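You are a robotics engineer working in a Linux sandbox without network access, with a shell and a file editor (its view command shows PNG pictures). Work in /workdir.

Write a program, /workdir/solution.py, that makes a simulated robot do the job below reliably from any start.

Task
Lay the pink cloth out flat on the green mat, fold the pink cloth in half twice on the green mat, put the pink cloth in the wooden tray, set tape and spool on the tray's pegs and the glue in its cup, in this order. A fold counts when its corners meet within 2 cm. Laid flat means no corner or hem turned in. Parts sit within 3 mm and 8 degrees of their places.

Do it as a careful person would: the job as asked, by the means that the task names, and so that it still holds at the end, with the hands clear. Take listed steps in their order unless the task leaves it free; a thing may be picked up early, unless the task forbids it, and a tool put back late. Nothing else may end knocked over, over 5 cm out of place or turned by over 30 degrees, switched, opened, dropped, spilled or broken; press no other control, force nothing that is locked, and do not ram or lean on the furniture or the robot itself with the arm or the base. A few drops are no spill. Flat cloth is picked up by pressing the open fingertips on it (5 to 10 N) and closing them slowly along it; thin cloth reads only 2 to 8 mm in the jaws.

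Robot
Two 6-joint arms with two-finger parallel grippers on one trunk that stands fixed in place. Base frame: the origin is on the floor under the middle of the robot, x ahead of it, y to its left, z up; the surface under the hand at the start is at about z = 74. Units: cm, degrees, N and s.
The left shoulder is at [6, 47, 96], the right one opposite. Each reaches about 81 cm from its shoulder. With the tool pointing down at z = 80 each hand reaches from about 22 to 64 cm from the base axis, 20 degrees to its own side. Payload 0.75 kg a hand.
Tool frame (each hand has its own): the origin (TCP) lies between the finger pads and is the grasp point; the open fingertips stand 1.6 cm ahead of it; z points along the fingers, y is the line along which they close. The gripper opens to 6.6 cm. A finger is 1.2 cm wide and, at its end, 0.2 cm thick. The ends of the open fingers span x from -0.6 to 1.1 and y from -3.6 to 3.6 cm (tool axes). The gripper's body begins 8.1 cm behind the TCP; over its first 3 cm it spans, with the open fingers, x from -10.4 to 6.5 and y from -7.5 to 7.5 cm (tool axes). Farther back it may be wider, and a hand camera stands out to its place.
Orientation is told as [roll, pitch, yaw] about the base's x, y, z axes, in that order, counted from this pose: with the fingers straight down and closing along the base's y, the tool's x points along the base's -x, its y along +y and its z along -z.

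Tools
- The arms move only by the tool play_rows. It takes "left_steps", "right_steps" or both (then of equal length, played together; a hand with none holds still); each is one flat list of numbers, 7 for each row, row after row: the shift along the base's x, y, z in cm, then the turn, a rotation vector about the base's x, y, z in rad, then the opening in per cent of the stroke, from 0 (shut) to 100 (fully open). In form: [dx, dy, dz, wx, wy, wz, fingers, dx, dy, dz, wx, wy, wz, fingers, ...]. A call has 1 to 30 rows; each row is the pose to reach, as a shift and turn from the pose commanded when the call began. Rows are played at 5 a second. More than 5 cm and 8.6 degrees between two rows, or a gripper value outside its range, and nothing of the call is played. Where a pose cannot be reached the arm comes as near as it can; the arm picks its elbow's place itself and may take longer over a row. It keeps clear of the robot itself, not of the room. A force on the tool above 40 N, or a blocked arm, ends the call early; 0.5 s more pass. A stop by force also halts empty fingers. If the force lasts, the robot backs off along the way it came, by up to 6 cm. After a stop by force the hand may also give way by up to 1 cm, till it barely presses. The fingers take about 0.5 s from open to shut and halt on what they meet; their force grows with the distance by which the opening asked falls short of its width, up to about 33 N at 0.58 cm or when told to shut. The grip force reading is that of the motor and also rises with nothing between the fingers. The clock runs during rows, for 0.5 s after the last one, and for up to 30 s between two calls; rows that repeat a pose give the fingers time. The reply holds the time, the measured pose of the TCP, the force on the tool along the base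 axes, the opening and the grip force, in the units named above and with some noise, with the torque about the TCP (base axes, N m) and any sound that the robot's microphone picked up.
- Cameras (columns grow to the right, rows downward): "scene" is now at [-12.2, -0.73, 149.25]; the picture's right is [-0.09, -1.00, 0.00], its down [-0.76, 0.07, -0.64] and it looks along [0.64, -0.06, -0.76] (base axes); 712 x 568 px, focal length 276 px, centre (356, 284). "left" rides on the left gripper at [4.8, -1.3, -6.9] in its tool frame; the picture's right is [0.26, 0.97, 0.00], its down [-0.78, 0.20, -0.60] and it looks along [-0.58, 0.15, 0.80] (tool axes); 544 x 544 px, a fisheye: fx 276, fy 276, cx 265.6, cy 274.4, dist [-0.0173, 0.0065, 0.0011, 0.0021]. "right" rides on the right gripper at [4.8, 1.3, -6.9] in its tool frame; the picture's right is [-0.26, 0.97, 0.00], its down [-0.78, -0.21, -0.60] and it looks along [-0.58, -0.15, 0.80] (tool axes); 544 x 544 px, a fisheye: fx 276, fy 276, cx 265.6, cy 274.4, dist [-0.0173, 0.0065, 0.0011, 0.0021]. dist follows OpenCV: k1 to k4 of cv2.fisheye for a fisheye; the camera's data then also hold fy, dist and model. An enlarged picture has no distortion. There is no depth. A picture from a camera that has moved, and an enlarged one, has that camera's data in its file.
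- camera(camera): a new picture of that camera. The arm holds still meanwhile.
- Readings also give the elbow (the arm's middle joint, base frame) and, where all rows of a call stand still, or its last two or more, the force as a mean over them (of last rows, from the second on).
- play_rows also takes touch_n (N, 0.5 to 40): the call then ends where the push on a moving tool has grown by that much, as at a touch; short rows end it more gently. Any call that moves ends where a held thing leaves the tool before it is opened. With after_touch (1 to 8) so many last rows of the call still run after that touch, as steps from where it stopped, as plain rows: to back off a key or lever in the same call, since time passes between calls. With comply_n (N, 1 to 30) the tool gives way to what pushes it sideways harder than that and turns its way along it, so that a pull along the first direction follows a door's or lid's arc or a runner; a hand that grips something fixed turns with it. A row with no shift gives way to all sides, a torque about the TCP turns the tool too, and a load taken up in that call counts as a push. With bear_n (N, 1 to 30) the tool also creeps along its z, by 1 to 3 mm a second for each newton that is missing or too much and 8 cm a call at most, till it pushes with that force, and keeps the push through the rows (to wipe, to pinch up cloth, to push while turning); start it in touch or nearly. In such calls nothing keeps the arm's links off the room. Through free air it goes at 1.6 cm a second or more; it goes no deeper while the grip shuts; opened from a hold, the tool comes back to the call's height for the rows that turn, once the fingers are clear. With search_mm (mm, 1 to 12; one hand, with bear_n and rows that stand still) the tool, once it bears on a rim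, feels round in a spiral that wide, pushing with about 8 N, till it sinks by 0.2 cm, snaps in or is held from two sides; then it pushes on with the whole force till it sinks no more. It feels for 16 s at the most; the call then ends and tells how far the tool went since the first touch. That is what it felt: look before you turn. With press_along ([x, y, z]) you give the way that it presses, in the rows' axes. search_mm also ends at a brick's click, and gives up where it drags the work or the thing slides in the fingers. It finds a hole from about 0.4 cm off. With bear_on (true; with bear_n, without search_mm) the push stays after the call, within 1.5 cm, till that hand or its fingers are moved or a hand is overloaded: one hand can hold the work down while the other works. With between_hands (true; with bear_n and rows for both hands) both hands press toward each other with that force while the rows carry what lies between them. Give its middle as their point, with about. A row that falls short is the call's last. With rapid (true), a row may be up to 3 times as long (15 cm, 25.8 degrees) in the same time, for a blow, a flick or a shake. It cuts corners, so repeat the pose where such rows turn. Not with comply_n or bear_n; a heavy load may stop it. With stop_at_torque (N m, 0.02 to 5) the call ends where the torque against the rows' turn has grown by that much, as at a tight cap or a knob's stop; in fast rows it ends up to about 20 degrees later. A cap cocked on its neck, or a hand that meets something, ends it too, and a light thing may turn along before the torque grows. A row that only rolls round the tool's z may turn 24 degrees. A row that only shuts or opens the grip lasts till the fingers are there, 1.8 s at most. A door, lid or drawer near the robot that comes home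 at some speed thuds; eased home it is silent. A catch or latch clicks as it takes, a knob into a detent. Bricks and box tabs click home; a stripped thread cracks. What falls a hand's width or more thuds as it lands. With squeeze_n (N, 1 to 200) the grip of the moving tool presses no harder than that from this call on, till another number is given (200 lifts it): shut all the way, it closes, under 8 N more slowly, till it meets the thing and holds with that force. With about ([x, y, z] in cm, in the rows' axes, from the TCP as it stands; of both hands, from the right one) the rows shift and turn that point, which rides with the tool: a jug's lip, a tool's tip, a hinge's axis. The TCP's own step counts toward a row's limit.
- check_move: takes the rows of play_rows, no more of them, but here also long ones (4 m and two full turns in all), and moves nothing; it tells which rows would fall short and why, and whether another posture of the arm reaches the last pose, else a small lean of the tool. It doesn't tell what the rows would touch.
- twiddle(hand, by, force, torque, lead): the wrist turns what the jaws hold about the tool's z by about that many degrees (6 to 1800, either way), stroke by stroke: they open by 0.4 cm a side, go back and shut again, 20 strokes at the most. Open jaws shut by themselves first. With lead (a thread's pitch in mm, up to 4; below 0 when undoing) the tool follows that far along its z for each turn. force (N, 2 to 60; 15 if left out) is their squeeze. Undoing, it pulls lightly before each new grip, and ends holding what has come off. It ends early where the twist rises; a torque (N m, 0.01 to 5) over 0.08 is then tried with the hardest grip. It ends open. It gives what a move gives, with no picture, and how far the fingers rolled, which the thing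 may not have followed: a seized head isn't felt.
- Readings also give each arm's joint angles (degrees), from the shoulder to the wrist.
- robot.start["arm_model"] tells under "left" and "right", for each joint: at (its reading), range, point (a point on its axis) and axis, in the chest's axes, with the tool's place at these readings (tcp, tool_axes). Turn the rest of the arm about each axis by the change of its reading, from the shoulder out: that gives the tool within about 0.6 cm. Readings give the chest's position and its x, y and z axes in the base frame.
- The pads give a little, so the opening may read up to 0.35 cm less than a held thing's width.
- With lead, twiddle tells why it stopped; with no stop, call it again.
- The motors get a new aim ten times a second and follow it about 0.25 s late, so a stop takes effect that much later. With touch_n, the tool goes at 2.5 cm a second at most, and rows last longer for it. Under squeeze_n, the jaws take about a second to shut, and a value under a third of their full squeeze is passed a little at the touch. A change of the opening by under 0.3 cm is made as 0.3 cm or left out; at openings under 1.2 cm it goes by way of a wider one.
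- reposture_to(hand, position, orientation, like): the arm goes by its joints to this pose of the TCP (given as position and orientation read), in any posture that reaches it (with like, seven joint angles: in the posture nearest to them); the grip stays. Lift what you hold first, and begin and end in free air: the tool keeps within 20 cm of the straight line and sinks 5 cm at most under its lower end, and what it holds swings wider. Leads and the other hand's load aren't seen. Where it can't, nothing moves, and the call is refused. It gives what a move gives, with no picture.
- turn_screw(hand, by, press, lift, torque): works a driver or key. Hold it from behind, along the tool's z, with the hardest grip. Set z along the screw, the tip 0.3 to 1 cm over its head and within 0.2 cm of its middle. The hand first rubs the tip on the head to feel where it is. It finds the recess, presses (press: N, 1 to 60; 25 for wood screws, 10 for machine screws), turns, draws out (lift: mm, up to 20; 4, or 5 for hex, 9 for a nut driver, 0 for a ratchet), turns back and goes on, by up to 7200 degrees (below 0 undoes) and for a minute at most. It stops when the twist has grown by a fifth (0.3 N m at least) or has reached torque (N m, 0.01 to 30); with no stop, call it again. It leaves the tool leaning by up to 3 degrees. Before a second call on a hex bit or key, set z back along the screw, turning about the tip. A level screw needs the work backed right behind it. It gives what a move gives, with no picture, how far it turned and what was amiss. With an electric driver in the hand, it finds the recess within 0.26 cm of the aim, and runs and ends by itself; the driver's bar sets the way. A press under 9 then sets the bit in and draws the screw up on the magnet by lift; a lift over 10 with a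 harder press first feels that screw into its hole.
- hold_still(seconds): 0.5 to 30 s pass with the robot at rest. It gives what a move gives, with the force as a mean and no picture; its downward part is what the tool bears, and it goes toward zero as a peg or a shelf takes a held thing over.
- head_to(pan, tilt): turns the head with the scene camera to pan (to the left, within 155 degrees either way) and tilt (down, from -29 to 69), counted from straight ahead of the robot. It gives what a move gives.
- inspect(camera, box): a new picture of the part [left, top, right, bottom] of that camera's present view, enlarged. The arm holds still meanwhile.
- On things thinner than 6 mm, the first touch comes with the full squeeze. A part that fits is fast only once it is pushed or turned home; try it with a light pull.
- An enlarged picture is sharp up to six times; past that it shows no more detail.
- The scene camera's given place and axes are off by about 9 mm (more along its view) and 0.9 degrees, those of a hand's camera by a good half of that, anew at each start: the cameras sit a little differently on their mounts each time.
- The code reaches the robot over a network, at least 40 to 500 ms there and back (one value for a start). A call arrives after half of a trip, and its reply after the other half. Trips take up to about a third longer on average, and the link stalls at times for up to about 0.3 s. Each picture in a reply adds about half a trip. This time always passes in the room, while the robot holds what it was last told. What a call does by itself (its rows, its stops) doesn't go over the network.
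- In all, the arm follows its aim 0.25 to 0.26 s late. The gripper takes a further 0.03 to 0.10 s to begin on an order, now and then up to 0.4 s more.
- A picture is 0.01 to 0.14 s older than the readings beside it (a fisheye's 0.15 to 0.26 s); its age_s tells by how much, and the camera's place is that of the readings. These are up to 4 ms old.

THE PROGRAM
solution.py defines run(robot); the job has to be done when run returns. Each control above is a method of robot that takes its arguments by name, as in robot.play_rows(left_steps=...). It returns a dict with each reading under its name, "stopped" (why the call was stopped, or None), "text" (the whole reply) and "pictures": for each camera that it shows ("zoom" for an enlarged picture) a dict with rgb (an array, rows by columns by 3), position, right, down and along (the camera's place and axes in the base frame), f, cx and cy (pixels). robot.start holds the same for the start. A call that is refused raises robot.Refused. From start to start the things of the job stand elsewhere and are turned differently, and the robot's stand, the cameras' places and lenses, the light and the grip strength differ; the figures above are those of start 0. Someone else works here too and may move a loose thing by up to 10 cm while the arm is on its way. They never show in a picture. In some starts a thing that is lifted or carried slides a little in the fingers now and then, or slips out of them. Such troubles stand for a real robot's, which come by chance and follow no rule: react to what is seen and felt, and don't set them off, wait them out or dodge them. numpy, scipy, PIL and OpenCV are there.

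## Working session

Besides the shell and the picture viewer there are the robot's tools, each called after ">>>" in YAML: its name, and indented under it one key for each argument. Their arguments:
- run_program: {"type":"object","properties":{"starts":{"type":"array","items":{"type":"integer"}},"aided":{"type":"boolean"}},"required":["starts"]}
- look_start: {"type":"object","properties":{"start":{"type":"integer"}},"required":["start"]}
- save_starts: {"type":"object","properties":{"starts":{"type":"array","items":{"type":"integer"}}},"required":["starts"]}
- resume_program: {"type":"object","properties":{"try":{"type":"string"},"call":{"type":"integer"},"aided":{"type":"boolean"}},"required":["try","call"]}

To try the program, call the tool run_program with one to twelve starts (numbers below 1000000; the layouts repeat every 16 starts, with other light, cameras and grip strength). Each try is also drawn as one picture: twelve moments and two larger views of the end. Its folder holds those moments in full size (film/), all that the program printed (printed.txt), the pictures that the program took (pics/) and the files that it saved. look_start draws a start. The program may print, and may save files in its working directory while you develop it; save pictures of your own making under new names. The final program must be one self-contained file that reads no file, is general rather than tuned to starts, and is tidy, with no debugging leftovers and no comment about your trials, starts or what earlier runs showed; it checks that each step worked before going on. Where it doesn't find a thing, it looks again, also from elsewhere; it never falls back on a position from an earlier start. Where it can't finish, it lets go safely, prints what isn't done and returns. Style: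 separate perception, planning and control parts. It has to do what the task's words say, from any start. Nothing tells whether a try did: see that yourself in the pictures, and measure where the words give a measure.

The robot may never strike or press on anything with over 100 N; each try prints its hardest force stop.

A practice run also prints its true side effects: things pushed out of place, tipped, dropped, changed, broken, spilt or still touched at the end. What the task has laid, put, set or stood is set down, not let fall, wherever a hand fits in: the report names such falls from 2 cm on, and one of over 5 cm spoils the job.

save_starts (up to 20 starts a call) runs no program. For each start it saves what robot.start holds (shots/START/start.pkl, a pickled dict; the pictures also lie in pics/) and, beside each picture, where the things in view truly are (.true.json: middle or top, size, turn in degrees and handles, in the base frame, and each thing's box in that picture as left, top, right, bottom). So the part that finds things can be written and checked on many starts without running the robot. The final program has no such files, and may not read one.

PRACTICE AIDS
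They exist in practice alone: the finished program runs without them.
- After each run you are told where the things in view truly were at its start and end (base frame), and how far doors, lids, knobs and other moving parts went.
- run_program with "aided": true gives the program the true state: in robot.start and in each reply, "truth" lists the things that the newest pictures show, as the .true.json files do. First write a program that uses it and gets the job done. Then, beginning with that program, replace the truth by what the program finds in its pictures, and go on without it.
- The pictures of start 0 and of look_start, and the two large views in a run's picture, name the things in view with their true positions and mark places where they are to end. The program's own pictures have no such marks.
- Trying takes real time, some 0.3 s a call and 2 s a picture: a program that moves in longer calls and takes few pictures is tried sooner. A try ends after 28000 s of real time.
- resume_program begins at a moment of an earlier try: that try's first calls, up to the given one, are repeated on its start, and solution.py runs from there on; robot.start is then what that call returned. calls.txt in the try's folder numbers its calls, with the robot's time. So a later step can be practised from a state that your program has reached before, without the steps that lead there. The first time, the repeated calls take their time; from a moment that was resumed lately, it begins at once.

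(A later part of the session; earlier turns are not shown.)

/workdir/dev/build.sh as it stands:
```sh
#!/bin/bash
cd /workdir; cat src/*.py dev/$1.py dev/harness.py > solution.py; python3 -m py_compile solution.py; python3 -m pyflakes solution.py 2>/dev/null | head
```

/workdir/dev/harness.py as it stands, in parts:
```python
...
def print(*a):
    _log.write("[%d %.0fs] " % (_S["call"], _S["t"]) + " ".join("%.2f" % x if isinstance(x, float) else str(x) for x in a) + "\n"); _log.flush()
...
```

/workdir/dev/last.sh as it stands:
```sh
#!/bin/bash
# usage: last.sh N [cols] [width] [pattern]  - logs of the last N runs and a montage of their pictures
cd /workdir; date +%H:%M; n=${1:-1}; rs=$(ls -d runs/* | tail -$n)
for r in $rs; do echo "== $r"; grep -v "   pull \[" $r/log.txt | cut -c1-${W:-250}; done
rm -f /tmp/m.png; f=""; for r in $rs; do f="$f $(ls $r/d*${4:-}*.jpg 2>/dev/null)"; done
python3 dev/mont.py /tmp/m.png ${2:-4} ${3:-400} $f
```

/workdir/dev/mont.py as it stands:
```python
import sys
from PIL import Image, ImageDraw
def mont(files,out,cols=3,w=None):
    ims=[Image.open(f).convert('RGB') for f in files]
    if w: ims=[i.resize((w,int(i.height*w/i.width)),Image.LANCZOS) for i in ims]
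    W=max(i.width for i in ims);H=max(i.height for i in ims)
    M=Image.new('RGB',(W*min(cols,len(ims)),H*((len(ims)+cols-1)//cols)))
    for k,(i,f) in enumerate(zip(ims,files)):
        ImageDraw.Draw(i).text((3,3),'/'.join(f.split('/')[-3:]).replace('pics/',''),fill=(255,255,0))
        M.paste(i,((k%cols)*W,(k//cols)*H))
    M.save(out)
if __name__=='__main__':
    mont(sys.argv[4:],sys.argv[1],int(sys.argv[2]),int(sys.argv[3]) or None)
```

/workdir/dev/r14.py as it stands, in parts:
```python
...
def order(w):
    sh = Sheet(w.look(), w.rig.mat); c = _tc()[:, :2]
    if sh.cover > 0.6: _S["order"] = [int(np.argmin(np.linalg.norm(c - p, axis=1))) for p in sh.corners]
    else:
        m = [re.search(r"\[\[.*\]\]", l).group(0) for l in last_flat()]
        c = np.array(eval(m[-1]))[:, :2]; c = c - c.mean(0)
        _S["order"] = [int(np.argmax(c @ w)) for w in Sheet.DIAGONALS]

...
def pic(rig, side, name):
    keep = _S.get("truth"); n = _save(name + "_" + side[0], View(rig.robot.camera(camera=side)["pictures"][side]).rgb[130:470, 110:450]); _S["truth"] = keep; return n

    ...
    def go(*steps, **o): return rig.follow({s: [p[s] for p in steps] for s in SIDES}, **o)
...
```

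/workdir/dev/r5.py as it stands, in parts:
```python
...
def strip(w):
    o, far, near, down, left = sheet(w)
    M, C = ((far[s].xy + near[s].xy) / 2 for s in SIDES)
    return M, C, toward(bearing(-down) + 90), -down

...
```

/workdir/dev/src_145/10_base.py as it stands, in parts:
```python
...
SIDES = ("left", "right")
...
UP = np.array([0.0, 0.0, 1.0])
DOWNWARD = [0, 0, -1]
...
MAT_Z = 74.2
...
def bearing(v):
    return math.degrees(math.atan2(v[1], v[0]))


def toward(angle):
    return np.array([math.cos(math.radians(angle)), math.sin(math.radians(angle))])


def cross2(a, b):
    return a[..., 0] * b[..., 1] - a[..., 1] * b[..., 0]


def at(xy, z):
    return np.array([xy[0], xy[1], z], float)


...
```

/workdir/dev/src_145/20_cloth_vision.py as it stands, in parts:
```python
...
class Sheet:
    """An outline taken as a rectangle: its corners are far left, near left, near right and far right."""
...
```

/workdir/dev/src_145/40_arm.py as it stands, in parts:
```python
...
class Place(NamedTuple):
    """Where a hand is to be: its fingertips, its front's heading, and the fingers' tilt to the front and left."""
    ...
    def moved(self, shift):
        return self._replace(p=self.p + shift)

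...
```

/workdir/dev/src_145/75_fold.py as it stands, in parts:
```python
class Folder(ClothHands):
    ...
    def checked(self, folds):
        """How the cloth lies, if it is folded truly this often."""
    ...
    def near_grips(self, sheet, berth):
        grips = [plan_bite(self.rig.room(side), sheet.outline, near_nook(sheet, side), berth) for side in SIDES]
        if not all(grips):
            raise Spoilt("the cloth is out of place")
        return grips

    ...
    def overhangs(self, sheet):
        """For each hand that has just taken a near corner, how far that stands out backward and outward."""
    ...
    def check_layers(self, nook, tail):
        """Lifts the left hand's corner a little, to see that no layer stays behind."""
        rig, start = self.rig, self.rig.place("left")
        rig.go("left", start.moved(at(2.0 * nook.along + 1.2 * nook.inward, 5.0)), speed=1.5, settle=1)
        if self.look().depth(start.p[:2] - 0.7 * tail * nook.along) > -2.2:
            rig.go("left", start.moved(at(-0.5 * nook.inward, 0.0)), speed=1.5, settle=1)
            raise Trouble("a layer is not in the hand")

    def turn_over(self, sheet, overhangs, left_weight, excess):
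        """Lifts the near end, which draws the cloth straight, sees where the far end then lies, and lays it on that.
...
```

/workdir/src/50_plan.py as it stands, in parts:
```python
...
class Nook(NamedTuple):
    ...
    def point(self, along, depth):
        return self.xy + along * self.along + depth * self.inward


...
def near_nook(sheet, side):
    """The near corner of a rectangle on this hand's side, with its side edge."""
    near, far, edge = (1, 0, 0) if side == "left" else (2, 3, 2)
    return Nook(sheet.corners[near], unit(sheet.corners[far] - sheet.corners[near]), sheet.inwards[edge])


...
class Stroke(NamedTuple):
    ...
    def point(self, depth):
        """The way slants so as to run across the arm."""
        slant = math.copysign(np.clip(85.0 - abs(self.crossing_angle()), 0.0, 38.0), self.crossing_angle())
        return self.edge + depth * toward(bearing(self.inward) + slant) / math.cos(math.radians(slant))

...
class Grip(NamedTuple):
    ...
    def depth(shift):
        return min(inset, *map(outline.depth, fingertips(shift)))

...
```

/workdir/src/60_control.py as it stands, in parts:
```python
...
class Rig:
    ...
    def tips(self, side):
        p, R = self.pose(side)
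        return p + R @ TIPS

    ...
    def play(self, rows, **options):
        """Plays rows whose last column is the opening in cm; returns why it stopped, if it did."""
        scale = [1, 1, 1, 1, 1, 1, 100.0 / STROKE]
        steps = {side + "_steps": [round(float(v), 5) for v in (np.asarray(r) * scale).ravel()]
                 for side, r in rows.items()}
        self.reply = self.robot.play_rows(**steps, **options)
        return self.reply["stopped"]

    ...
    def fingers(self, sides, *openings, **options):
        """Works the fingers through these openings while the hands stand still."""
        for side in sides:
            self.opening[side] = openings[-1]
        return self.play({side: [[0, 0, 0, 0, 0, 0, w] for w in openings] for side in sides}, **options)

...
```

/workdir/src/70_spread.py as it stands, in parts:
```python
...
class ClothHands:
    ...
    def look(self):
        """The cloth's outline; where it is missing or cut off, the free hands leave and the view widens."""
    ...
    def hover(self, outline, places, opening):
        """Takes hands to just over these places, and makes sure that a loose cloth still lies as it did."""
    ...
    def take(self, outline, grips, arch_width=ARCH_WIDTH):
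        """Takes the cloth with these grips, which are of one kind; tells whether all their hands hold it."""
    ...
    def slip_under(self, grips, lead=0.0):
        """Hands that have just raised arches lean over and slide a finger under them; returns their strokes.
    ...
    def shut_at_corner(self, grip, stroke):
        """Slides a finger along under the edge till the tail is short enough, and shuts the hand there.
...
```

```bash
cd /workdir; cat src/20_cloth_vision.py; sed -n '/^class Room/,$p' src/55_part_plan.py src/40_arm.py | head -80
```

```text
# ======================================================================== perception: cloth

CLOTH_Z = MAT_Z + 0.3


class Corner(NamedTuple):
    xy: np.ndarray
    inward: np.ndarray
    angle: float
    cut: float = 0.0             # how far beyond the outline it lies, where its tip is turned under


def cloth_mask(rgb):
    return cv2.morphologyEx(colour_mask(rgb, (156, 3), 45, 70), cv2.MORPH_OPEN, disc(3))


def wrinkle_map(top):
    """From 0 where the cloth's shade is even to 1 at wrinkles and at the edges of layers; NaN off the cloth."""
    inside = cv2.erode(cloth_mask(top.rgb), disc(7)).astype(np.float32)
    shade = np.log(top.rgb[..., 1:].mean(2, dtype=np.float32) + 10.0)
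    shade = cv2.GaussianBlur(shade * inside, (0, 0), 2.0) / np.maximum(cv2.GaussianBlur(inside, (0, 0), 2.0), 1e-3)
    return np.where(inside > 0, np.clip((np.hypot(*np.gradient(shade, top.cell)) - 0.05) / 0.12, 0.0, 1.0), np.nan)


class Outline:
    """The cloth's silhouette on the table, as evenly spaced points, counter-clockwise."""
    PITCH = 0.2

    def __init__(self, points, top):
        self.top, self.wrinkles = top, None
        if cv2.contourArea(points.astype(np.float32), oriented=True) < 0:
            points = points[::-1]
        loop = np.vstack([points, points[:1]])
        run = np.r_[0.0, np.cumsum(np.linalg.norm(np.diff(loop, axis=0), axis=1))]
        steps = np.arange(0.0, run[-1], self.PITCH)
        self.points = np.c_[np.interp(steps, run, loop[:, 0]), np.interp(steps, run, loop[:, 1])]
        self.area = cv2.contourArea(self.points.astype(np.float32))
        self.middle = cv2.minAreaRect(self.points.astype(np.float32))[0] * np.ones(2)

    def depth(self, xy):
        """How far inside the outline a point lies; below zero outside."""
        return cv2.pointPolygonTest(self.points.astype(np.float32), (float(xy[0]), float(xy[1])), True)

    def roughness(self, points, margin):
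        """The share of wrinkled cloth between these points and within a margin round them."""
        if self.wrinkles is None:
            self.wrinkles = wrinkle_map(self.top)
        ring = np.array([margin * toward(angle) for angle in range(0, 360, 45)])
        hull = cv2.convexHull(self.top.to_pixels(np.vstack([point + ring for point in points])).astype(np.int32))
        values = self.wrinkles[cv2.fillConvexPoly(np.zeros(self.wrinkles.shape, np.uint8), hull, 1) > 0]
        return float(np.nanmean(values)) if np.isfinite(values).any() else 1.0

    def legs(self, length):
        k = int(length / self.PITCH)
        return np.roll(self.points, -k, 0) - self.points, np.roll(self.points, k, 0) - self.points

    def angles(self, length):
        ahead, behind = self.legs(length)
        return np.degrees(np.arctan2(cross2(ahead, behind), (ahead * behind).sum(1))) % 360.0

    def corner_at(self, index):
        ahead = self.legs(3.5)[0][index]
        angle = self.angles(3.5)[index]
        return Corner(self.points[index], toward(bearing(ahead) + angle / 2), angle)

    def corners(self, widest=135.0):
        angles = (self.angles(1.2) + self.angles(2.6)) / 2
        least = np.min([np.roll(angles, k) for k in range(-10, 11)], 0)
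        return [self.corner_at(i) for i in np.nonzero((angles == least) & (angles < widest))[0]]

    def blunt_corners(self):
        """Corners whose tip is missing; each is put where its two long edges would meet."""
        polygon = cv2.approxPolyDP(cv2.convexHull(self.points.astype(np.float32)), 0.8, True)[:, 0].astype(float)
        edges = [(a, b) for a, b in zip(polygon, np.roll(polygon, -1, 0)) if norm(b - a) > 11.0]
        corners = []
        for (before, end), (start, after) in zip(edges, edges[1:] + edges[:1]):
            ahead, behind = unit(after - start), unit(before - end)
            xy = crossing((start, ahead), (end, behind), end)
            if 1.0 < -self.depth(xy) < 5.5 and cross2(ahead, behind) > 0.85:
                corners.append(Corner(xy, unit(ahead + behind), math.degrees(math.acos(ahead @ behind)), -self.depth(xy)))
        return corners

    def farthest(self, score):
        """The corner at the point with the highest score."""
        return self.corner_at(int(np.argmax(score(self.points))))

    def overhang(self, xy, back, outward):
        """How far a held corner stands out from the fingertips at this point, backward and outward; None if unseen."""
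        behind, beside = ((self.points - xy) @ np.array([back, outward]).T).T
        hem = (behind > 0.0) & (behind < 7.0) & (np.abs(beside + 0.2) < 0.7)
        corner = (behind > 0.0) & (behind < 7.0) & (np.abs(beside) < 4.5)
        return np.array([behind[hem].max(), beside[corner].max()]) if hem.any() else None

    def is_packet(self):
        """Whether it has about the area and the size of the cloth folded twice."""
        radius = cv2.minEnclosingCircle(self.points.astype(np.float32))[1]
        return 0.18 < self.area / CLOTH ** 2 < 0.29 and radius < 0.4 * CLOTH

    def holds(self, other, margin):
        """Whether nearly all of another outline lies within this one, but for a margin."""
        return np.mean([self.depth(point) < -margin for point in other.points[::5]]) < 0.15


def find_cloth(view, centre, half, z=CLOTH_Z):
    top = TopView(view, centre, half, z)
    contour = largest_contour(cloth_mask(top.rgb))
    if contour is None or cv2.contourArea(contour) * top.cell ** 2 < 40.0:
        return None
    return Outline(top.to_base(cv2.approxPolyDP(contour, 1.0, True)[:, 0]), top)


class Hem(NamedTuple):
    """Two corners that look like the ends of one hem; the cloth lies to the left of the way between them."""
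    first: Corner
    second: Corner
    doubt: float


def find_hems(outline):
    hems = []
    for first, second in itertools.permutations(outline.corners() + outline.blunt_corners(), 2):
        chord = second.xy - first.xy
        outside = cross2(outline.points - first.xy, unit(chord)).max()
        slants = (wrap(bearing(first.inward) - bearing(chord) - 45.0),
                  wrap(bearing(second.inward) - bearing(chord) - 135.0))
        inside = -outline.depth(first.xy + chord / 2)
        if CLOTH - 11.0 < norm(chord) < CLOTH + 2.5 and max(outside, inside) < 4.5 and max(np.abs(slants)) < 45.0:
            doubt = (abs(norm(chord) - CLOTH) + outside + max(inside, 0.0) + sum(np.abs(slants)) / 15.0
                     + sum(abs(corner.angle - 90.0) / 15.0 + 0.8 * corner.cut for corner in (first, second)))
            hems.append(Hem(first, second, doubt))
    return sorted(hems, key=lambda hem: hem.doubt)


def hem_line(hem):
    """A point on a hem near its start, and the hem's direction; the corners themselves may be curled."""
    n = len(hem)
    if n < 40:
        return None
    return np.median(hem[12:min(45, n // 2)], 0), unit(hem[-n // 4:-n // 10].mean(0) - hem[n // 10:n // 4].mean(0))


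def crossing(first, second, default):
    if first is None or second is None or abs(cross2(first[1], second[1])) < 0.5:
        return default
    return first[0] + first[1] * cross2(second[0] - first[0], second[1]) / cross2(first[1], second[1])


class Sheet:
    """An outline taken as a rectangle: its corners are far left, near left, near right and far right."""
    DIAGONALS = np.array([[1, 1], [-1, 1], [-1, -1], [1, -1]])

    def __init__(self, outline, frame):
        self.outline = outline
        local = frame.to_local(outline.points)
        ends = np.array([np.argmax(local @ way) for way in self.DIAGONALS])
        hems = np.split(np.roll(outline.points, -ends[0], 0), (ends[1:] - ends[0]) % len(local))
        self.corners = np.array([crossing(hem_line(hems[k - 1][::-1]), hem_line(hems[k]), outline.points[ends[k]])
                                 for k in range(4)])
        chords = np.roll(self.corners, -1, 0) - self.corners
        self.middles = self.corners + chords / 2                  # left, near, right, far
        self.inwards = np.array([toward(bearing(chord) + 90.0) for chord in chords])
        self.sides = np.linalg.norm(chords, axis=1)
        self.diagonals = np.linalg.norm(self.corners[:2] - self.corners[2:], axis=1)
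        self.chamfers = np.array([-outline.depth(corner) for corner in self.corners])
        self.dents = np.array([((hem[15:-15] - middle) @ inward).max(initial=0.0)
                               for hem, middle, inward in zip(hems, self.middles, self.inwards)])
        self.extent = np.abs(local).max()
        self.cover = outline.area / CLOTH ** 2

    def flaw_as_open(self):
        """The worst departure from an open, flat cloth; up to 1 is good."""
        return max((1.0 - self.cover) / 0.05, (CLOTH - self.sides.min()) / 1.3, self.dents.max() / 1.3,
                   (CLOTH * math.sqrt(2) - self.diagonals.min()) / 1.8, self.chamfers.max() / 1.4)

    def flaw_as_folded(self, folds):
        """The worst departure from a cloth folded this often; a layer that misses its mate makes a side longer."""
        long = (self.sides > self.sides.mean()) & (folds == 1)
        excess = self.sides - np.where(long, CLOTH + 0.1, CLOTH / 2 - 0.4)
        return max(excess.max() / 1.0, -excess.min() / 1.8, abs(self.diagonals[0] - self.diagonals[1]) / 2.5,
                   self.dents.max() / 1.5, self.chamfers.max() / 1.8, abs(self.cover * 2 ** folds - 1.0) / 0.09)


# ======================================================================== perception: cloth, from a hand

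def near_cloth_mask(rgb):
    """The cloth in a hand camera's picture, where it may be washed out to white and tints the dark fingers."""
    red, green, blue = cv2.split(cv2.GaussianBlur(rgb.astype(np.float32), (0, 0), 1.0))
    pink = (red - green > 12.0) & (blue - green > -0.2 * (red - green)) & (red > 60.0)
    bright = np.percentile(red[pink], 75) if pink.any() else 255.0
    mask = (pink & (red > 0.58 * bright)) | ((red > 200.0) & (blue > 210.0) & (green < blue + 8.0))
    return cv2.morphologyEx(mask.astype(np.uint8), cv2.MORPH_OPEN, disc(5))


class Patch:
    """A piece of a plane in a hand camera's picture, to be scanned forward; two-part ways are level."""
    CELL = 0.05

    def __init__(self, view, origin, forward, rows, sideways, columns):
        self.rows, self.columns = np.arange(*rows, self.CELL), np.arange(*columns, self.CELL)
        points = origin + self.rows[:, None, None] * np.r_[forward, 0.0][:3] + self.columns[:, None] * np.r_[sideways, 0.0][:3]
        self.light = view.sample(cv2.GaussianBlur(view.rgb, (0, 0), 1.0).max(2), points)
        self.cloth = view.sample(near_cloth_mask(view.rgb), points) > 0

    def first(self, mask):
        """For each column, how far forward the mask begins."""
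        return self.rows[np.where(mask.any(0), mask.argmax(0), -1)]


def find_mouth(view, edge, inward):
    """The point of the cloth's edge, near this one, that stands off the floor the most, as told by its shadow."""
    along = toward(bearing(inward) + 90.0)
    patch = Patch(view, edge, inward, (-1.0, 3.0), along, (-3.1, 3.1))
    if patch.cloth.mean() > 0.95:
        return edge[:2] - inward
    depths = patch.first(patch.cloth)
    dark = patch.light < 0.55 * np.percentile(patch.light[~patch.cloth], 70)
    shade = (dark & (np.abs(depths - patch.rows[:, None] - 0.5) < 0.5)).sum(0) * patch.CELL
    shade = np.convolve(shade, np.ones(25) / 25, "same") * np.exp(-(patch.columns / 3.5) ** 2)
    aside = np.clip(patch.columns[shade.argmax()], -2.5, 2.5) if shade.max() > 0.1 else 0.0
    return edge[:2] + aside * along + min(np.percentile(depths[np.abs(patch.columns - aside) < 2.0], 20), 2.2) * inward


class Bite(NamedTuple):
    """How the cloth lies on the lower finger: how far it covers that, and how far it goes on to the corner."""
    cover: float
    tail: float


def find_bite(view, tip, R, nook):
    face = Patch(view, tip, -R[:, 2], (0.1, 4.0), R[:, 0], (-0.3, 0.3))
    beside = Patch(view, tip + 0.2 * UP, -nook.along, (0.5, 9.0), nook.inward, (0.0, 1.0))
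    return Bite(float(np.median(face.first(~face.cloth))), float(np.percentile(beside.first(~beside.cloth), 70)))


def find_corner(view, expected, ahead, outward):
    """Where a corner of the lying cloth is, whose edges face these ways; an edge that is not seen is as expected."""
    corner = np.array(expected)
    for way, other, stretch in ((ahead, outward, (1.5, 5.0)), (outward, ahead, (1.0, 3.0))):
        patch = Patch(view, at(expected, CLOTH_Z), -way, (-3.5, 3.5), -other, stretch)
        short = np.median(patch.first(patch.cloth))
        corner -= short * way * (abs(short) < 3.0)
    return corner
class Room:
    """What stands about the mat, for telling how clear of it one arm's hand and its load stay."""
    DECK = (19.3, 83.6)          # the robot's own deck ends at this x, and is this high

    def __init__(self, arm, tray, standing, other_hand):
        self.arm, self.tray = arm, tray
        self.posts = [(foot, part.radius, foot[2] + part.height) for part, foot in standing.items()]
        self.posts += [(tray.to_base(part.seat), radius, TRAY_Z + part.lip) for part, radius in zip(PARTS, (1.2, 0.5, 2.3))]
        self.posts += [(arm.shoulder, 9.0, arm.shoulder[2]), (other_hand, 8.0, math.inf)]

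    def clearance(self, points):
        z = points[:, 2]
        gaps = [np.maximum(np.linalg.norm(points[:, :2] - xy[:2], axis=1) - radius, z - top) for xy, radius, top in self.posts]
        gaps.append(np.maximum(np.abs(self.tray.to_local(points)).max(1) - TRAY_HALF, z - TRAY_RIM_Z))
        gaps.append(np.maximum(points[:, 0] - self.DECK[0], z - self.DECK[1]))
        return float(np.min(gaps))

    def hand_clearance(self, place, opening):
        fingers = [(x * (0.65 + 0.28 * h), side * (opening / 2 + thick * min(0.25 + 0.38 * h, 2.6)), -h)
                   for h in (0.0, 1.2, 2.5, 4.0, 6.0, 8.0) for x in (-1, 0, 1) for side in (-1, 1) for thick in (0, 1)]
        body = [(x, y * half, -9.7) for x, half in ((-10.7, 3.0), (-7.0, 4.0), (-3.0, 7.5), (0.0, 7.5), (3.0, 7.5))
                for y in (-1.0, -0.5, 0.0, 0.5, 1.0)]
        camera = [(x, y, -7.5) for x in (4.0, 6.2) for y in (-3.0, 0.0, 3.0)]
        return self.clearance(place.p + np.array(fingers + body + camera) @ self.arm.rotation(place).T)

    def grasp(self, part, foot):
        """The grasp from above that stays clearest, is little tilted and needs little turning afterwards."""
        def merit(place):
            clearance = min(self.hand_clearance(place.moved(rise * UP), grasp_opening(part)) for rise in (0.0, 2.0, 4.0))
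            return min(clearance, 1.3) - abs(place.tilt) / 60.0 - abs(place.heading - self.tray.yaw) / 200.0

        places = [Place(foot + part.grip * UP, heading, tilt) for heading in range(-105, 106, 15) for tilt in (0, -10, -20)]
        return max(places, key=merit)

    def route(self, part, start, end):
        """Places that take a held part round whatever stands between, staying low for as long as they can."""
        def clearance(path):
            ring = np.array([at(part.radius * toward(a), z - part.grip) for a in range(0, 360, 30) for z in (0.0, part.height)])
            places = [Place(*(np.add(m, u * np.subtract(n, m)) for m, n in zip(a, b)))
                      for a, b in zip([start] + path, path) for u in np.linspace(0.1, 1.0, 10)]
            return min(min(self.clearance(place.p + ring), self.hand_clearance(place, 2 * part.radius)) for place in places)

        way, options = unit((end.p - start.p)[:2]), []
        for level, aside, back in itertools.product((0.0, 1.5, 7.0), (0.0, 4.0, -4.0, 8.0, -8.0), (5.5, 11.0)):
            via = end._replace(p=at(end.p[:2] - back * way + aside * way[::-1] * [-1, 1], end.p[2] + level))
            for rise in (start.p[2] + 1.3, via.p[2]):
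                path = [start.at_height(rise), via._replace(heading=(start.heading + end.heading) / 2), end.moved(level * UP), end]
                options.append((clearance(path[:3]), path))
                if options[-1][0] > 0.8:
                    return path
        return max(options, key=lambda option: option[0])[1]


def grasp_opening(part):
    return min(2 * part.radius + 1.7, STROKE)

# ======================================================================== arm model

class Place(NamedTuple):
    """Where a hand is to be: its fingertips, its front's heading, and the fingers' tilt to the front and left."""
    p: np.ndarray
    heading: float
    tilt: float = 0.0
    roll: float = 0.0

    def moved(self, shift):
        return self._replace(p=self.p + shift)

    def at_height(self, z):
        return self._replace(p=at(self.p, z))


class Arm:
    """Kinematics of one arm, and the errors of its readings as learnt from views of the mat."""

    # Joint zeros (6), give under gravity (3), base shift (3), camera shift (3) and turn (3).
    USUAL = np.r_[np.radians([0, 1.0, -1.2, 0, 0, 0, -0.6, 1.9, 0.0]), np.zeros(9)]
    SPREAD = np.r_[np.radians([1.5, 1, 1, 4, 3, 4, 0.3, 0.4, 0.3]), 1.5, 1.5, 0.3, 0.7, 0.7, 0.9,
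                   np.radians([0.4, 0.4, 0.4])]
    FRICTION = np.radians([0.22, 0.68, 0.52, 0.3, 0.42, 0.28])
```

```bash
cd /workdir; cat dev/harness.py; cat dev/hooks.py
```

```text
# ======================================================================== dev harness
import time as _time, pickle as _pickle, traceback as _tb, os as _os, glob as _glob
np.set_printoptions(precision=1, suppress=True, linewidth=250)
_log = open("log.txt", "a")
_T0 = _time.time()
_S = {"t": 0.0, "n": 0, "call": 0, "pic": 0}
_print = print
_START = _os.getcwd().split("start")[-1]
def print(*a):
    _log.write("[%d %.0fs] " % (_S["call"], _S["t"]) + " ".join("%.2f" % x if isinstance(x, float) else str(x) for x in a) + "\n"); _log.flush()
class _Robot:
    def __init__(s, r): s._r = r; s.start = r.start; s.Refused = r.Refused
    def __getattr__(s, n):
        f = getattr(s._r, n)
        def g(**k):
            r = f(**k); _S["call"] += 1; _S["t"] = r.get("t", _S["t"])
            if r.get("stopped"): print("   STOP", r["stopped"])
            if n == "play_rows":
                x = [l for l in r["text"].split("\n") if not l.startswith(("left", "right", "chest", "head", "t:", "stop"))]
                if x: print("   TEXT", x)
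            if r.get("pictures"):
                _S["truth"] = r.get("truth") or []
            return r
        return g
def _truth(name):
    x = [t for t in _S.get("truth", []) if t["name"] == name]
    return x[-1] if x else None
def _save(name, rgb):
    _S["n"] += 1; n = "d%03d_%s.jpg" % (_S["n"], name); cv2.imwrite(n, np.ascontiguousarray(rgb[..., ::-1]), [1, 88]); return n
def _wrap(owner, name, after=None, before=None):
    if not (name in owner if isinstance(owner, dict) else hasattr(owner, name)): return
    f = owner[name] if isinstance(owner, dict) else getattr(owner, name)
    def g(*a, **k):
        if before: before(*a, **k)
        r = f(*a, **k)
        if after: after(r, *a, **k)
        return r
    if isinstance(owner, dict): owner[name] = g
    else: setattr(owner, name, g)
def _dump(rig, path="state.pkl"):
    _pickle.dump(dict(arms={s: a.__dict__ for s, a in rig.arms.items()}, mat=tuple(rig.mat), scene=rig.scene.__dict__, shift=_S.get("shift", 0), empty=getattr(rig, "empty", None), tray=rig.tray and tuple(rig.tray), standing={p.name: f for p, f in rig.standing.items()}), open(path, "wb"))
def _restore(robot, run):
    d = _pickle.load(open("/workdir/runs/%s_start%s/state.pkl" % (run, _START), "rb"))
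    rig = Rig.__new__(Rig); rig.robot = robot; rig.reply = robot.hold_still(seconds=0.5); rig.arms = {}
    for s in SIDES:
        rig.arms[s] = Arm.__new__(Arm); rig.arms[s].__dict__.update(d["arms"][s])
    rig.mat = Frame(*d["mat"]); rig.scene = View.__new__(View); rig.scene.__dict__.update(d["scene"]); _S["shift"] = d["shift"]
    rig.tray = Frame(*d["tray"]) if d.get("tray") else Frame(rig.mat.to_base([7.0, -37.0]), rig.mat.yaw); rig.standing = {p: d["standing"][p.name] for p in PARTS if p.name in d.get("standing", {})}
    rig.empty = d.get("empty") or {s: 0.0 for s in SIDES}
    rig.lag = {s: np.zeros(6) for s in SIDES}; rig.opening = {s: rig.width(s) if rig.width(s) > 1.0 else 0.0 for s in SIDES}; rig.aim = {}
    for s in SIDES:
        rig.opening[s] = min(rig.opening[s], STROKE); p, R = rig.pose(s); rig.aim[s] = Place(p, bearing(R[:, 1]) - 90.0)
    _S["rig"] = rig
    return rig
def _draw(o, view, centre, half):
    if half in (36.0, 30.0): return
    top = TopView(view, o.middle if o else centre, 27 if not o or o.area > 400 else 16, MAT_Z + .3, .12 if not o or o.area > 400 else .071)
    im = top.rgb.copy()
    if o:
        for c in o.corners():
            cv2.line(im, *[tuple(top.to_pixels(p).round().astype(int).tolist()) for p in (c.xy, c.xy + 1.5 * c.inward)], (0, 0, 255), 1)
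    t = _truth("pink cloth")
    if t:
        for i, c in enumerate(t["own_corners"]):
            u = top.to_pixels(np.array(c[:2]) + _S.get("shift", 0)).round().astype(int).tolist(); cv2.circle(im, u, 4, (255, 255, 0), 1); cv2.putText(im, str(i), (u[0] + 5, u[1]), 0, .4, (255, 255, 0))
    name = _save("scene", im); _S["im"] = (top, im, name)
    print("  look", name, o and "cover %.2f" % (o.area / CLOTH ** 2), t and t["own_corners"], t and t["lies_open"])
_wrap(globals(), "find_cloth", lambda o, view, centre, half, *a, **k: _draw(o, view, centre, half))
def _mark(w, outline, places, opening, *a, **k):
    top, im, name = _S["im"]
    for p in places.values():
        for k in (1, -1): cv2.circle(im, top.to_pixels(p.p[:2] + k * toward(p.heading + 90.0) * opening / 2).round().astype(int).tolist(), 3, (0, 255, 255), -1)
    cv2.imwrite(name, np.ascontiguousarray(im[..., ::-1]))
_wrap(ClothHands, "hover", None, _mark)
def _cal_after(r, rig):
    t = _truth("green mat"); _S["rig"] = rig
    if t: _S["shift"] = rig.mat.origin - t["top"][:2]
    print("calibrated", rig.mat, _S.get("shift"), [len(a.sightings) for a in rig.arms.values()], getattr(rig, "empty", None)); _dump(rig)
_wrap(Rig, "calibrate", _cal_after)
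if _os.path.exists("/workdir/dev/hooks.py"): exec(open("/workdir/dev/hooks.py").read())
_run = run
def run(robot):
    try: _run(_Robot(robot))
    except Exception: print(_tb.format_exc()); _print("EXC", _tb.format_exc()[-200:])
    if "rig" in _S: _dump(_S["rig"])
    print("real time %.0f" % (_time.time() - _T0))
np.set_printoptions(precision=2, suppress=True, linewidth=250)
def _tc():
    t = _truth("pink cloth"); return t and np.array(t["own_corners"]) + at(_S.get("shift", np.zeros(2)), -74.3)
def _g(g): return (g.side, "B%+d/%d" % (g.blade.roll, g.blade.heading) if g.blade else "P", g.stand.p[:2], round(g.stand.heading), round(g.stand.tilt), round(float(g.cost), 1))
_wrap(ClothHands, "take", lambda r, w, o, grips, *a, **k: print("  take", [_g(g) for g in grips], "->", r, [w.rig.width(s) for s in SIDES]))
def _stretched(r, p, middle, height, most):
    x = ""
    if isinstance(p, LeaningPair):
        x = _save("hang", cv2.resize(p.rig.scene_view([at(middle + [i, j], k) for i in (-5, 8) for j in (-22, 22) for k in (80, 114)]).rgb, None, fx=.6, fy=.6, interpolation=cv2.INTER_AREA)); c = _tc()
        if c is not None: x += " corner-tips " + str([(lambda d: d[np.linalg.norm(d, axis=1).argmin()].round(1).tolist())(c - p.rig.tips(s) + [0, 0, 74.3]) for s in SIDES])
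    print("   stretched %.1f -> %.1f" % (_S["span"], p.span), x, [p.rig.width(s) for s in SIDES])
_wrap(Pair, "stretch", _stretched, lambda p, *a: _S.update(span=p.span))
def _stage(w, *a, _n=""):
    if _S["t"] > globals().get("_LIMIT", 1e9) and _n in ("find_diagonal", "lay_from_end"): raise SystemError("time")
    print("STAGE", _n, [w.rig.width(s) for s in SIDES])
for _c, _ns in ((Spreader, "find_diagonal trail find_end lay_from_end"), (Folder, "fold_once turn_strip take_crease_end turn_over"), (Stower, "take_packet draw_in fetch"), (Setter, "run")):
    for _n in _ns.split(): _wrap(_c, _n, None, lambda w, *a, _n=_n: _stage(w, _n=_n))
_wrap(globals(), "open_ends", lambda r, o, *a: print("   hems", [(round(wrap(bearing(h.second.xy - h.first.xy) - 90.0)), round(float(h.doubt), 1)) for h in find_hems(o)[:4]]))
def _shape(s): return "cover %.3f sides %s diag %s dents %s cham %s ext %.1f mid %s" % (s.cover, s.sides, s.diagonals, s.dents, s.chamfers, s.extent, s.corners.mean(0))
def _flat_after(r, w, s):
    c = _tc(); x = ""
    if c is not None:
        i = [int(np.argmin(np.linalg.norm(c[:, :2] - p, axis=1))) for p in s.corners]; c = c[i]; _S["order"] = i
        x = "TRUE open %s sides %s z %s err %s" % (_truth("pink cloth")["lies_open"], np.linalg.norm(c - np.roll(c, -1, 0), axis=1).round(1), c[:, 2].round(1), (s.corners - c[:, :2]).round(1).tolist())
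    if s.cover > 0.6: print("  flat?", r, "flaw %.2f" % s.flaw_as_open(), _shape(s), x)
_wrap(Spreader, "is_flat", _flat_after)
def _fold_after(r, s, folds):
    c = _tc(); x = ""
    if c is not None:
        c = c[_S.get("order", [0, 1, 2, 3])]; d = np.linalg.norm(c[:, None] - c, axis=2)
        x = "TRUE gap %.1f" % (np.sort(d, 1)[:, 1].max() if folds == 1 else d.max()) + " far-near L %s R %s" % ((c[0] - c[1]).round(1), (c[3] - c[2]).round(1)) + (" L-R %s" % ((c[0] + c[1] - c[2] - c[3]) / 2).round(1) if folds == 2 else "")
    print("  folded?", folds, "flaw %.2f rough %.2f" % (r, s.outline.roughness(s.corners + 2.5 * np.array([unit(s.corners.mean(0) - c) for c in s.corners]), 0.1)), _shape(s), x)
_wrap(Sheet, "flaw_as_folded", _fold_after)
def _zoom(w, *a):
    if not globals().get("_ZOOM"): return
    o = find_cloth(w.rig.table_view(np.array([47.0, -12.0]), (25.0, 45.0)), np.array([47.0, -12.0]), 36.0)
    if o: _save("zoom", w.rig.table_view(o.middle, np.ptp(o.points, axis=0) / 2 + 2.0, 1.0).rgb)
for _c, _n in ((Folder, "turn_over"),): _wrap(_c, _n, lambda r, w, *a: _zoom(w))
def _stowed(r, w, *a):
    c = _tc(); print("STOWED", r, c is not None and "gap %.1f" % np.linalg.norm(c[:, None] - c, axis=2).max(), c is not None and (c[_S.get("order", [0, 1, 2, 3])] - c.mean(0)).round(1).tolist())
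    if r: _save("stowed", w.rig.table_view(w.rig.tray.origin, 15.0, 1.0).rgb)
_wrap(Stower, "is_stowed", _stowed)
_PN = {'tape': 'narrow green tape roll', 'spool': 'copper wire spool', 'glue': 'small white glue bottle'}
def _show_part(view, part, foot, axis, text):
    t = _truth(_PN[part.name]); im = view.rgb.copy(); lean = Rotation.align_vectors([axis], [UP])[0].as_matrix()
    for u in view.pixels(foot + rings_seen(part, part.rims, (view.p - foot) @ lean, 24)[0] @ lean.T): cv2.circle(im, u.round().astype(int).tolist(), 1, (255, 0, 255), -1)
    if _S.get("tray"):
        for u in view.pixels(np.array([at(_S["tray"].to_base(p), TRAY_Z) for p in [(TRAY_NEAR, y) for y in range(-12, 13)] + [(x, y) for x in range(-21, -12) for y in (-12.5, 12.5)]])): cv2.circle(im, u.round().astype(int).tolist(), 1, (0, 255, 255), -1)
    print("   fit", part.name, _save(part.name, im), text, "axis", np.degrees(axis[:2]), "local", _S.get("tray") and _S["tray"].to_local(foot) - part.seat, "z %.2f" % foot[2], "truth", t and (t["centre"], t["tilt"]))
_wrap(globals(), "fit_part", lambda r, view, part, foot, axes, spread: view.lens is not None and spread is not UPRIGHT and _show_part(view, part, r[0], r[1], "moved %s share %.2f" % (r[0] - foot, r[2])))
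_wrap(globals(), "refit_part", lambda r, view, part, e: _show_part(view, part, e if r is None else r, UP, "refit %s" % (None if r is None else r - e)))
def _tray_after(r, view, tray):
    if r: _S["tray"] = r
    if view.lens is not None: print("   tray", r and (r.origin - tray.origin, round(r.yaw - tray.yaw, 2)))
_wrap(globals(), "fit_tray", _tray_after)
_wrap(Rig, "survey", lambda r, w: print("SURVEY", w.tray, [(p.name, w.tray.to_local(f) - p.seat, _truth(_PN[p.name]) and (_truth(_PN[p.name])["centre"], _truth(_PN[p.name])["tilt"])) for p, f in w.standing.items()]))
_wrap(Room, "grasp", lambda r, room, part, foot: print("  grasp", part.name, r, "clear %.2f" % room.hand_clearance(r, grasp_opening(part))))
_wrap(Setter, "pick", lambda r, w, *a: print("  picked", w.rig.width("right"), r))
_wrap(Setter, "insert", lambda r, w, *a: print("  inserted", r))
_wrap(Rig, "sink", lambda r, rig, side, *a, **k: print("     sink", r, rig.tips(side) - rig.aim[side].p, rig.reply[side + "_wrist_force"], rig.width(side)))
def _hand_pic(rig, sides, name):
    if not globals().get("_HANDPICS"): return ""
    keep = _S.get("truth")
    names = [_save(name + "_" + s[0], cv2.resize(View(rig.robot.camera(camera=s)["pictures"][s]).rgb[130:490, 90:450], (300, 300), interpolation=cv2.INTER_AREA)) for s in sides]
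    _S["truth"] = keep
    return names
def _st(rig, sides): return [(s[0], rig.tips(s), np.array(rig.reply[s + "_wrist_force"])) for s in sides]
import random as _random
_rnd = _random.Random(int(_START) + 1000)
def _vary(w, *a):
    if globals().get("_VARY"):
        g = globals(); g.update({k: _rnd.choice(v) for k, v in _VARY.items()})
_wrap(ClothHands, "look", None, _vary)
def _low(rig, side):
    p, R = rig.pose(side); return (p + R @ TIPS - R[:, 1] * np.sign(R[2, 1]) * rig.width(side) / 2 - 0.6 * abs(R[2, 0]) * UP) - [0, 0, MAT_Z]
def _crop(view, centre, marks, name, text="", size=260):
    im = view.rgb.copy(); cs, _ = cv2.findContours(near_cloth_mask(view.rgb), cv2.RETR_LIST, cv2.CHAIN_APPROX_NONE); cv2.drawContours(im, cs, -1, (255, 255, 0), 1)
    for p, col in marks: cv2.circle(im, view.pixels(p).round().astype(int).tolist(), 3, col, -1)
    u = view.pixels(centre); im = cv2.getRectSubPix(im, (size, size), (float(u[0]), float(u[1]))); cv2.putText(im, text, (2, size - 6), 0, .5, (0, 0, 255), 2)
    return _save(name, im)
_wrap(globals(), "find_mouth", lambda r, view, edge, inward: print("     mouth", _crop(view, edge, [(edge, (0, 0, 255)), (at(r, edge[2]), (0, 255, 255))], "mouth"), "aside %.1f depth %.1f" % ((r - edge[:2]) @ toward(bearing(inward) + 90.0), (r - edge[:2]) @ inward)))
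_wrap(globals(), "find_bite", lambda r, view, tip, R, nook: _S.update(bitepic=_crop(view, tip - at(nook.along, 0), [(tip, (0, 0, 255)), (tip - r.cover * R[:, 2], (0, 255, 255)), (tip + at(-r.tail * nook.along + .5 * nook.inward, .2), (0, 255, 0))], "bite", "c%.1f t%.1f" % r, 340)))
def _bite_after(r, w, grip):
    c = _tc(); tip = w.rig.lower_tip(grip.side) - [0, 0, 74.3]; x = ""
    if c is not None: d = c[np.linalg.norm(c - tip, axis=1).argmin()] - tip; x = "true tail %.1f out %.1f z %.1f" % (-d[:2] @ grip.nook.along, -d[:2] @ grip.nook.inward, d[2] + tip[2])
    print("     bite", grip.side, _S.get("bitepic"), "cover %.1f tail %.1f" % r, x, "tipz %.2f" % (tip[2] + .1), "want", grip.tail)
_wrap(ClothHands, "see_bite", _bite_after)
_wrap(ClothHands, "slide_in", lambda r, w, strokes: print("     slid", [(s[0], round(k.crossing_angle()), _low(w.rig, s) - at(k.point(BITE - 0.3), k.floor - MAT_Z)) for s, k in strokes.items()]), None)
_wrap(ClothHands, "slip_under", lambda r, w, *g: globals().get("_VARY") and print("     vary", {k: globals()[k] for k in globals().get("_VARY", {})}))
def _corner_after(r, view, e, ahead, outward):
    c = _tc(); t = None if c is None else c[np.linalg.norm(c - at(r, 0), axis=1).argmin()]
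    print("   corner", _crop(view, at(e, CLOTH_Z), [(at(e, CLOTH_Z), (0, 0, 255)), (at(r, CLOTH_Z), (0, 255, 255))], "corner", "", 340), "moved", r - e, "err", t is not None and r - t[:2])
_wrap(globals(), "find_corner", _corner_after)
def _lying(rig, text):
    if not globals().get("_LYING"): return
    v = rig.table_view(np.array([58.0, -3.0]), (12.0, 23.0), 4.0); c = _tc()
    print("  LYING", text, _save(text, v.rgb), c is not None and c[np.argsort(-c[:, 1])].round(1).tolist())
_wrap(Rig, "untangle", None, lambda rig, side: print("UNTANGLE", side, rig.reply[side + "_joint angles"], rig.tips(side)))
_wrap(ClothHands, "scoop", lambda r, w, *a: print("  scooped", w.rig.width("right")))
def _clear_after(r, rig, paths, *a, **k):
    for s in paths:
        if not r and k.get("settle") and norm(rig.tips(s) - paths[s][-1].p) > 2.5: print("     SHORT", s, paths[s][-1].p, rig.tips(s), rig.reply[s + "_joint angles"])
    if "right" in paths and rig.tray is not None:
        room = rig.room("right"); room.posts = room.posts[:-2]
        c = min(room.hand_clearance(p, rig.opening["right"]) for p in paths["right"])
        if c < 0.3: print("     TIGHT %.1f" % c, [p.p for p in paths["right"]][-2:])
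_wrap(Rig, "follow", _clear_after)
def _held(rig, text, save=False):
    if "order" not in _S: return
    v = rig.table_view(np.array([46.0, -4.0]), (21.0, 22.0), 14.0)
    c = _tc()
    if c is None: return
    c = c[_S["order"]]; tips = [rig.tips(s) - [0, 0, 74.3] for s in SIDES]
    strip = norm(tips[0] - tips[1]) < 22
    rel = [c[0] - tips[0], c[1] - tips[0]] if strip else [c[1] - tips[0], c[2] - tips[1]]
    far = [c[3], c[2]] if strip else [c[0], c[3]]
    print("  HELD", text, _save(text, v.rgb) if save else "", "corner-tips", *[r.round(1) for r in rel], "tips", *[t.round(1) for t in tips], "far", *[f.round(1) for f in far], [rig.width(s) for s in SIDES])
_wrap(Folder, "overhangs", lambda r, w, *a: (print("  overhangs", r), _held(w.rig, "shut", True)))
_wrap(LeaningPair, "set_down", lambda r, p, goal, *steps: not steps and (print("   goal", goal, p.heading, p.span), _held(p.rig, "down")))
_wrap(Outline, "depth", lambda r, o, xy: __import__("sys")._getframe(2).f_code.co_name == "check_layers" and print("  layers depth", r))
def _count_takes(r, w, *a, **k):
    _S["takes"] = _S.get("takes", []) + [r]
    if len(_S["takes"]) == 3 and not any(_S["takes"]): raise SystemError("no take works")
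_wrap(ClothHands, "take", _count_takes)
```

```bash
cd /workdir; cat >> dev/r14.py <<'EOF'

def shove3(F, outline, grip, base=5.2, end=0.8, inset=1.8, out=1.3, force=6.0, home=True):
    rig, side, nook = F.rig, grip.side, grip.nook
    width, edge, heading = base + out, nook.point(0.0, inset), bearing(nook.inward)
    stand = Place(at(edge + (base - width / 2 - outline.depth(edge)) * nook.along, MAT_Z), heading, 0.0, math.copysign(2.5, cross2(toward(heading), nook.along)))
    F.hover(outline, {side: stand}, width)
    rig.go(side, stand.moved(0.6 * UP), speed=1.2, settle=1); print("   stand miss", rig.tips(side) - stand.p)
    closing = np.linspace(width, end, 1 + math.ceil((width - end) / 0.8))
    rows = [[*np.multiply(nook.along, (width - w) / 2), 0, 0, 0, 0, w] for w in (*[width] * 10, *closing, end, end)]
    rig.opening[side] = end
    if rig.play({side: rows}, bear_n=force, press_along=DOWNWARD): rig.fingers([side], end, end)
    print("   shoved", pic(rig, side, "shoved"), rig.tips(side) - stand.p - at(nook.along * (width - end) / 2, 0), rig.width(side))
    if end < 1.5: rig.fingers([side], 1.8)

def exp_seq(F, crease=True, fold=True, rberth=6.0, **k):
    rig = F.rig; order(F); strip = Sheet(F.look(), rig.mat)
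    grips = dict(zip(SIDES, F.near_grips(strip, rberth)))
    if crease and not F.take(strip.outline, [grips["right"]]): return
    shove3(F, strip.outline, grips["left"], **k)
    r = F.shut_at_corner(grips["left"], F.slip_under([grips["left"]], -0.5)["left"]); print("  open corner", r, rig.width("left"))
    o = F.overhangs(strip)
    if not r or not crease: return
    F.check_layers(near_nook(strip, "left"), o[0][0])
    if fold: F.turn_over(strip, o, 0.8, (0.6, 0.0)); F.checked(2)
EOF
dev/build.sh r14; printf '145 exp_seq(F, end=0.8)\n' > dev/queue
```

```text
(no output)
```

>>> resume_program:
  try: "145_start2"
  call: 151
  aided: true

```text
start 2: the program ran to its end; ended at 334 s after 17 calls; force stops 0; side effects: kit cloth is still touched; picture: runs/157_start2/film.png
truly, at the start (base frame, cm): pink cloth middle [48.4, 31.3, 76.6], its own corners [[42.0, 41.1, 74.6], [41.3, 31.9, 75.2], [39.2, 21.7, 75.8], [56.8, 34.5, 74.1]], 26% lying open; green mat top [49.0, -10.0, 74.2], turned -90.0 degrees; wooden tray top [56.0, -47.0, 74.5], turned -90.0 degrees; narrow green tape roll middle [30.1, -37.9, 74.8], turned 178.0 degrees; copper wire spool middle [27.9, -45.9, 76.0], turned -173.0 degrees; small white glue bottle middle [29.2, -61.4, 78.7], turned -124.0 degrees; wooden tray middle [51.5, -47.0, 75.7], turned -90.0 degrees
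truly, at the end (base frame, cm): pink cloth middle [47.1, -3.7, 74.4], its own corners [[65.3, 1.8, 74.4], [65.4, 2.0, 74.3], [31.4, 6.9, 74.3], [31.6, 6.6, 74.4]], 49% lying open; green mat top [49.0, -10.0, 74.2], turned -90.0 degrees; wooden tray top [56.0, -47.0, 74.5], turned -90.0 degrees; narrow green tape roll middle [30.1, -37.9, 74.8], turned 178.0 degrees; copper wire spool middle [27.9, -45.9, 76.0], turned -173.0 degrees; small white glue bottle middle [29.2, -61.4, 78.7], turned -124.0 degrees; wooden tray middle [51.5, -47.0, 75.7], turned -90.0 degrees
```

```bash
cd /workdir; dev/last.sh 1 5 320
```

```text
10:07
== runs/157_start2
[1 305s] 145 exp_seq(F, end=0.8) 10:05:56
[2 305s]   look d001_scene.jpg cover 0.48 [[65.7, 2.1, 74.4], [65.5, 2.2, 74.3], [31.1, 5.8, 74.3], [31.6, 5.5, 74.4]] 0.48
[3 305s]   look d002_scene.jpg cover 0.48 [[65.7, 2.1, 74.4], [65.5, 2.2, 74.3], [31.1, 5.8, 74.3], [31.6, 5.5, 74.4]] 0.48
[10 324s]      mouth d003_mouth.jpg aside -0.0 depth -0.4
[12 329s]      slid [('r', 33, array([ 0.06, -0.02,  0.51]))]
[13 329s]      bite right d004_bite.jpg cover 0.1 tail 5.2 true tail 5.1 out -14.9 z 0.1 tipz 0.52 want 2.00
[15 331s]      bite right d005_bite.jpg cover 0.1 tail 1.3 true tail 1.6 out -15.1 z 0.1 tipz 0.60 want 2.00
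[17 334s]   take [('right', 'B+36/-6', array([35.56, -7.92]), 83, 0, 1.0)] -> False [0.0, 0.0]
[17 334s] 10:06:50
[17 334s] real time 55
```

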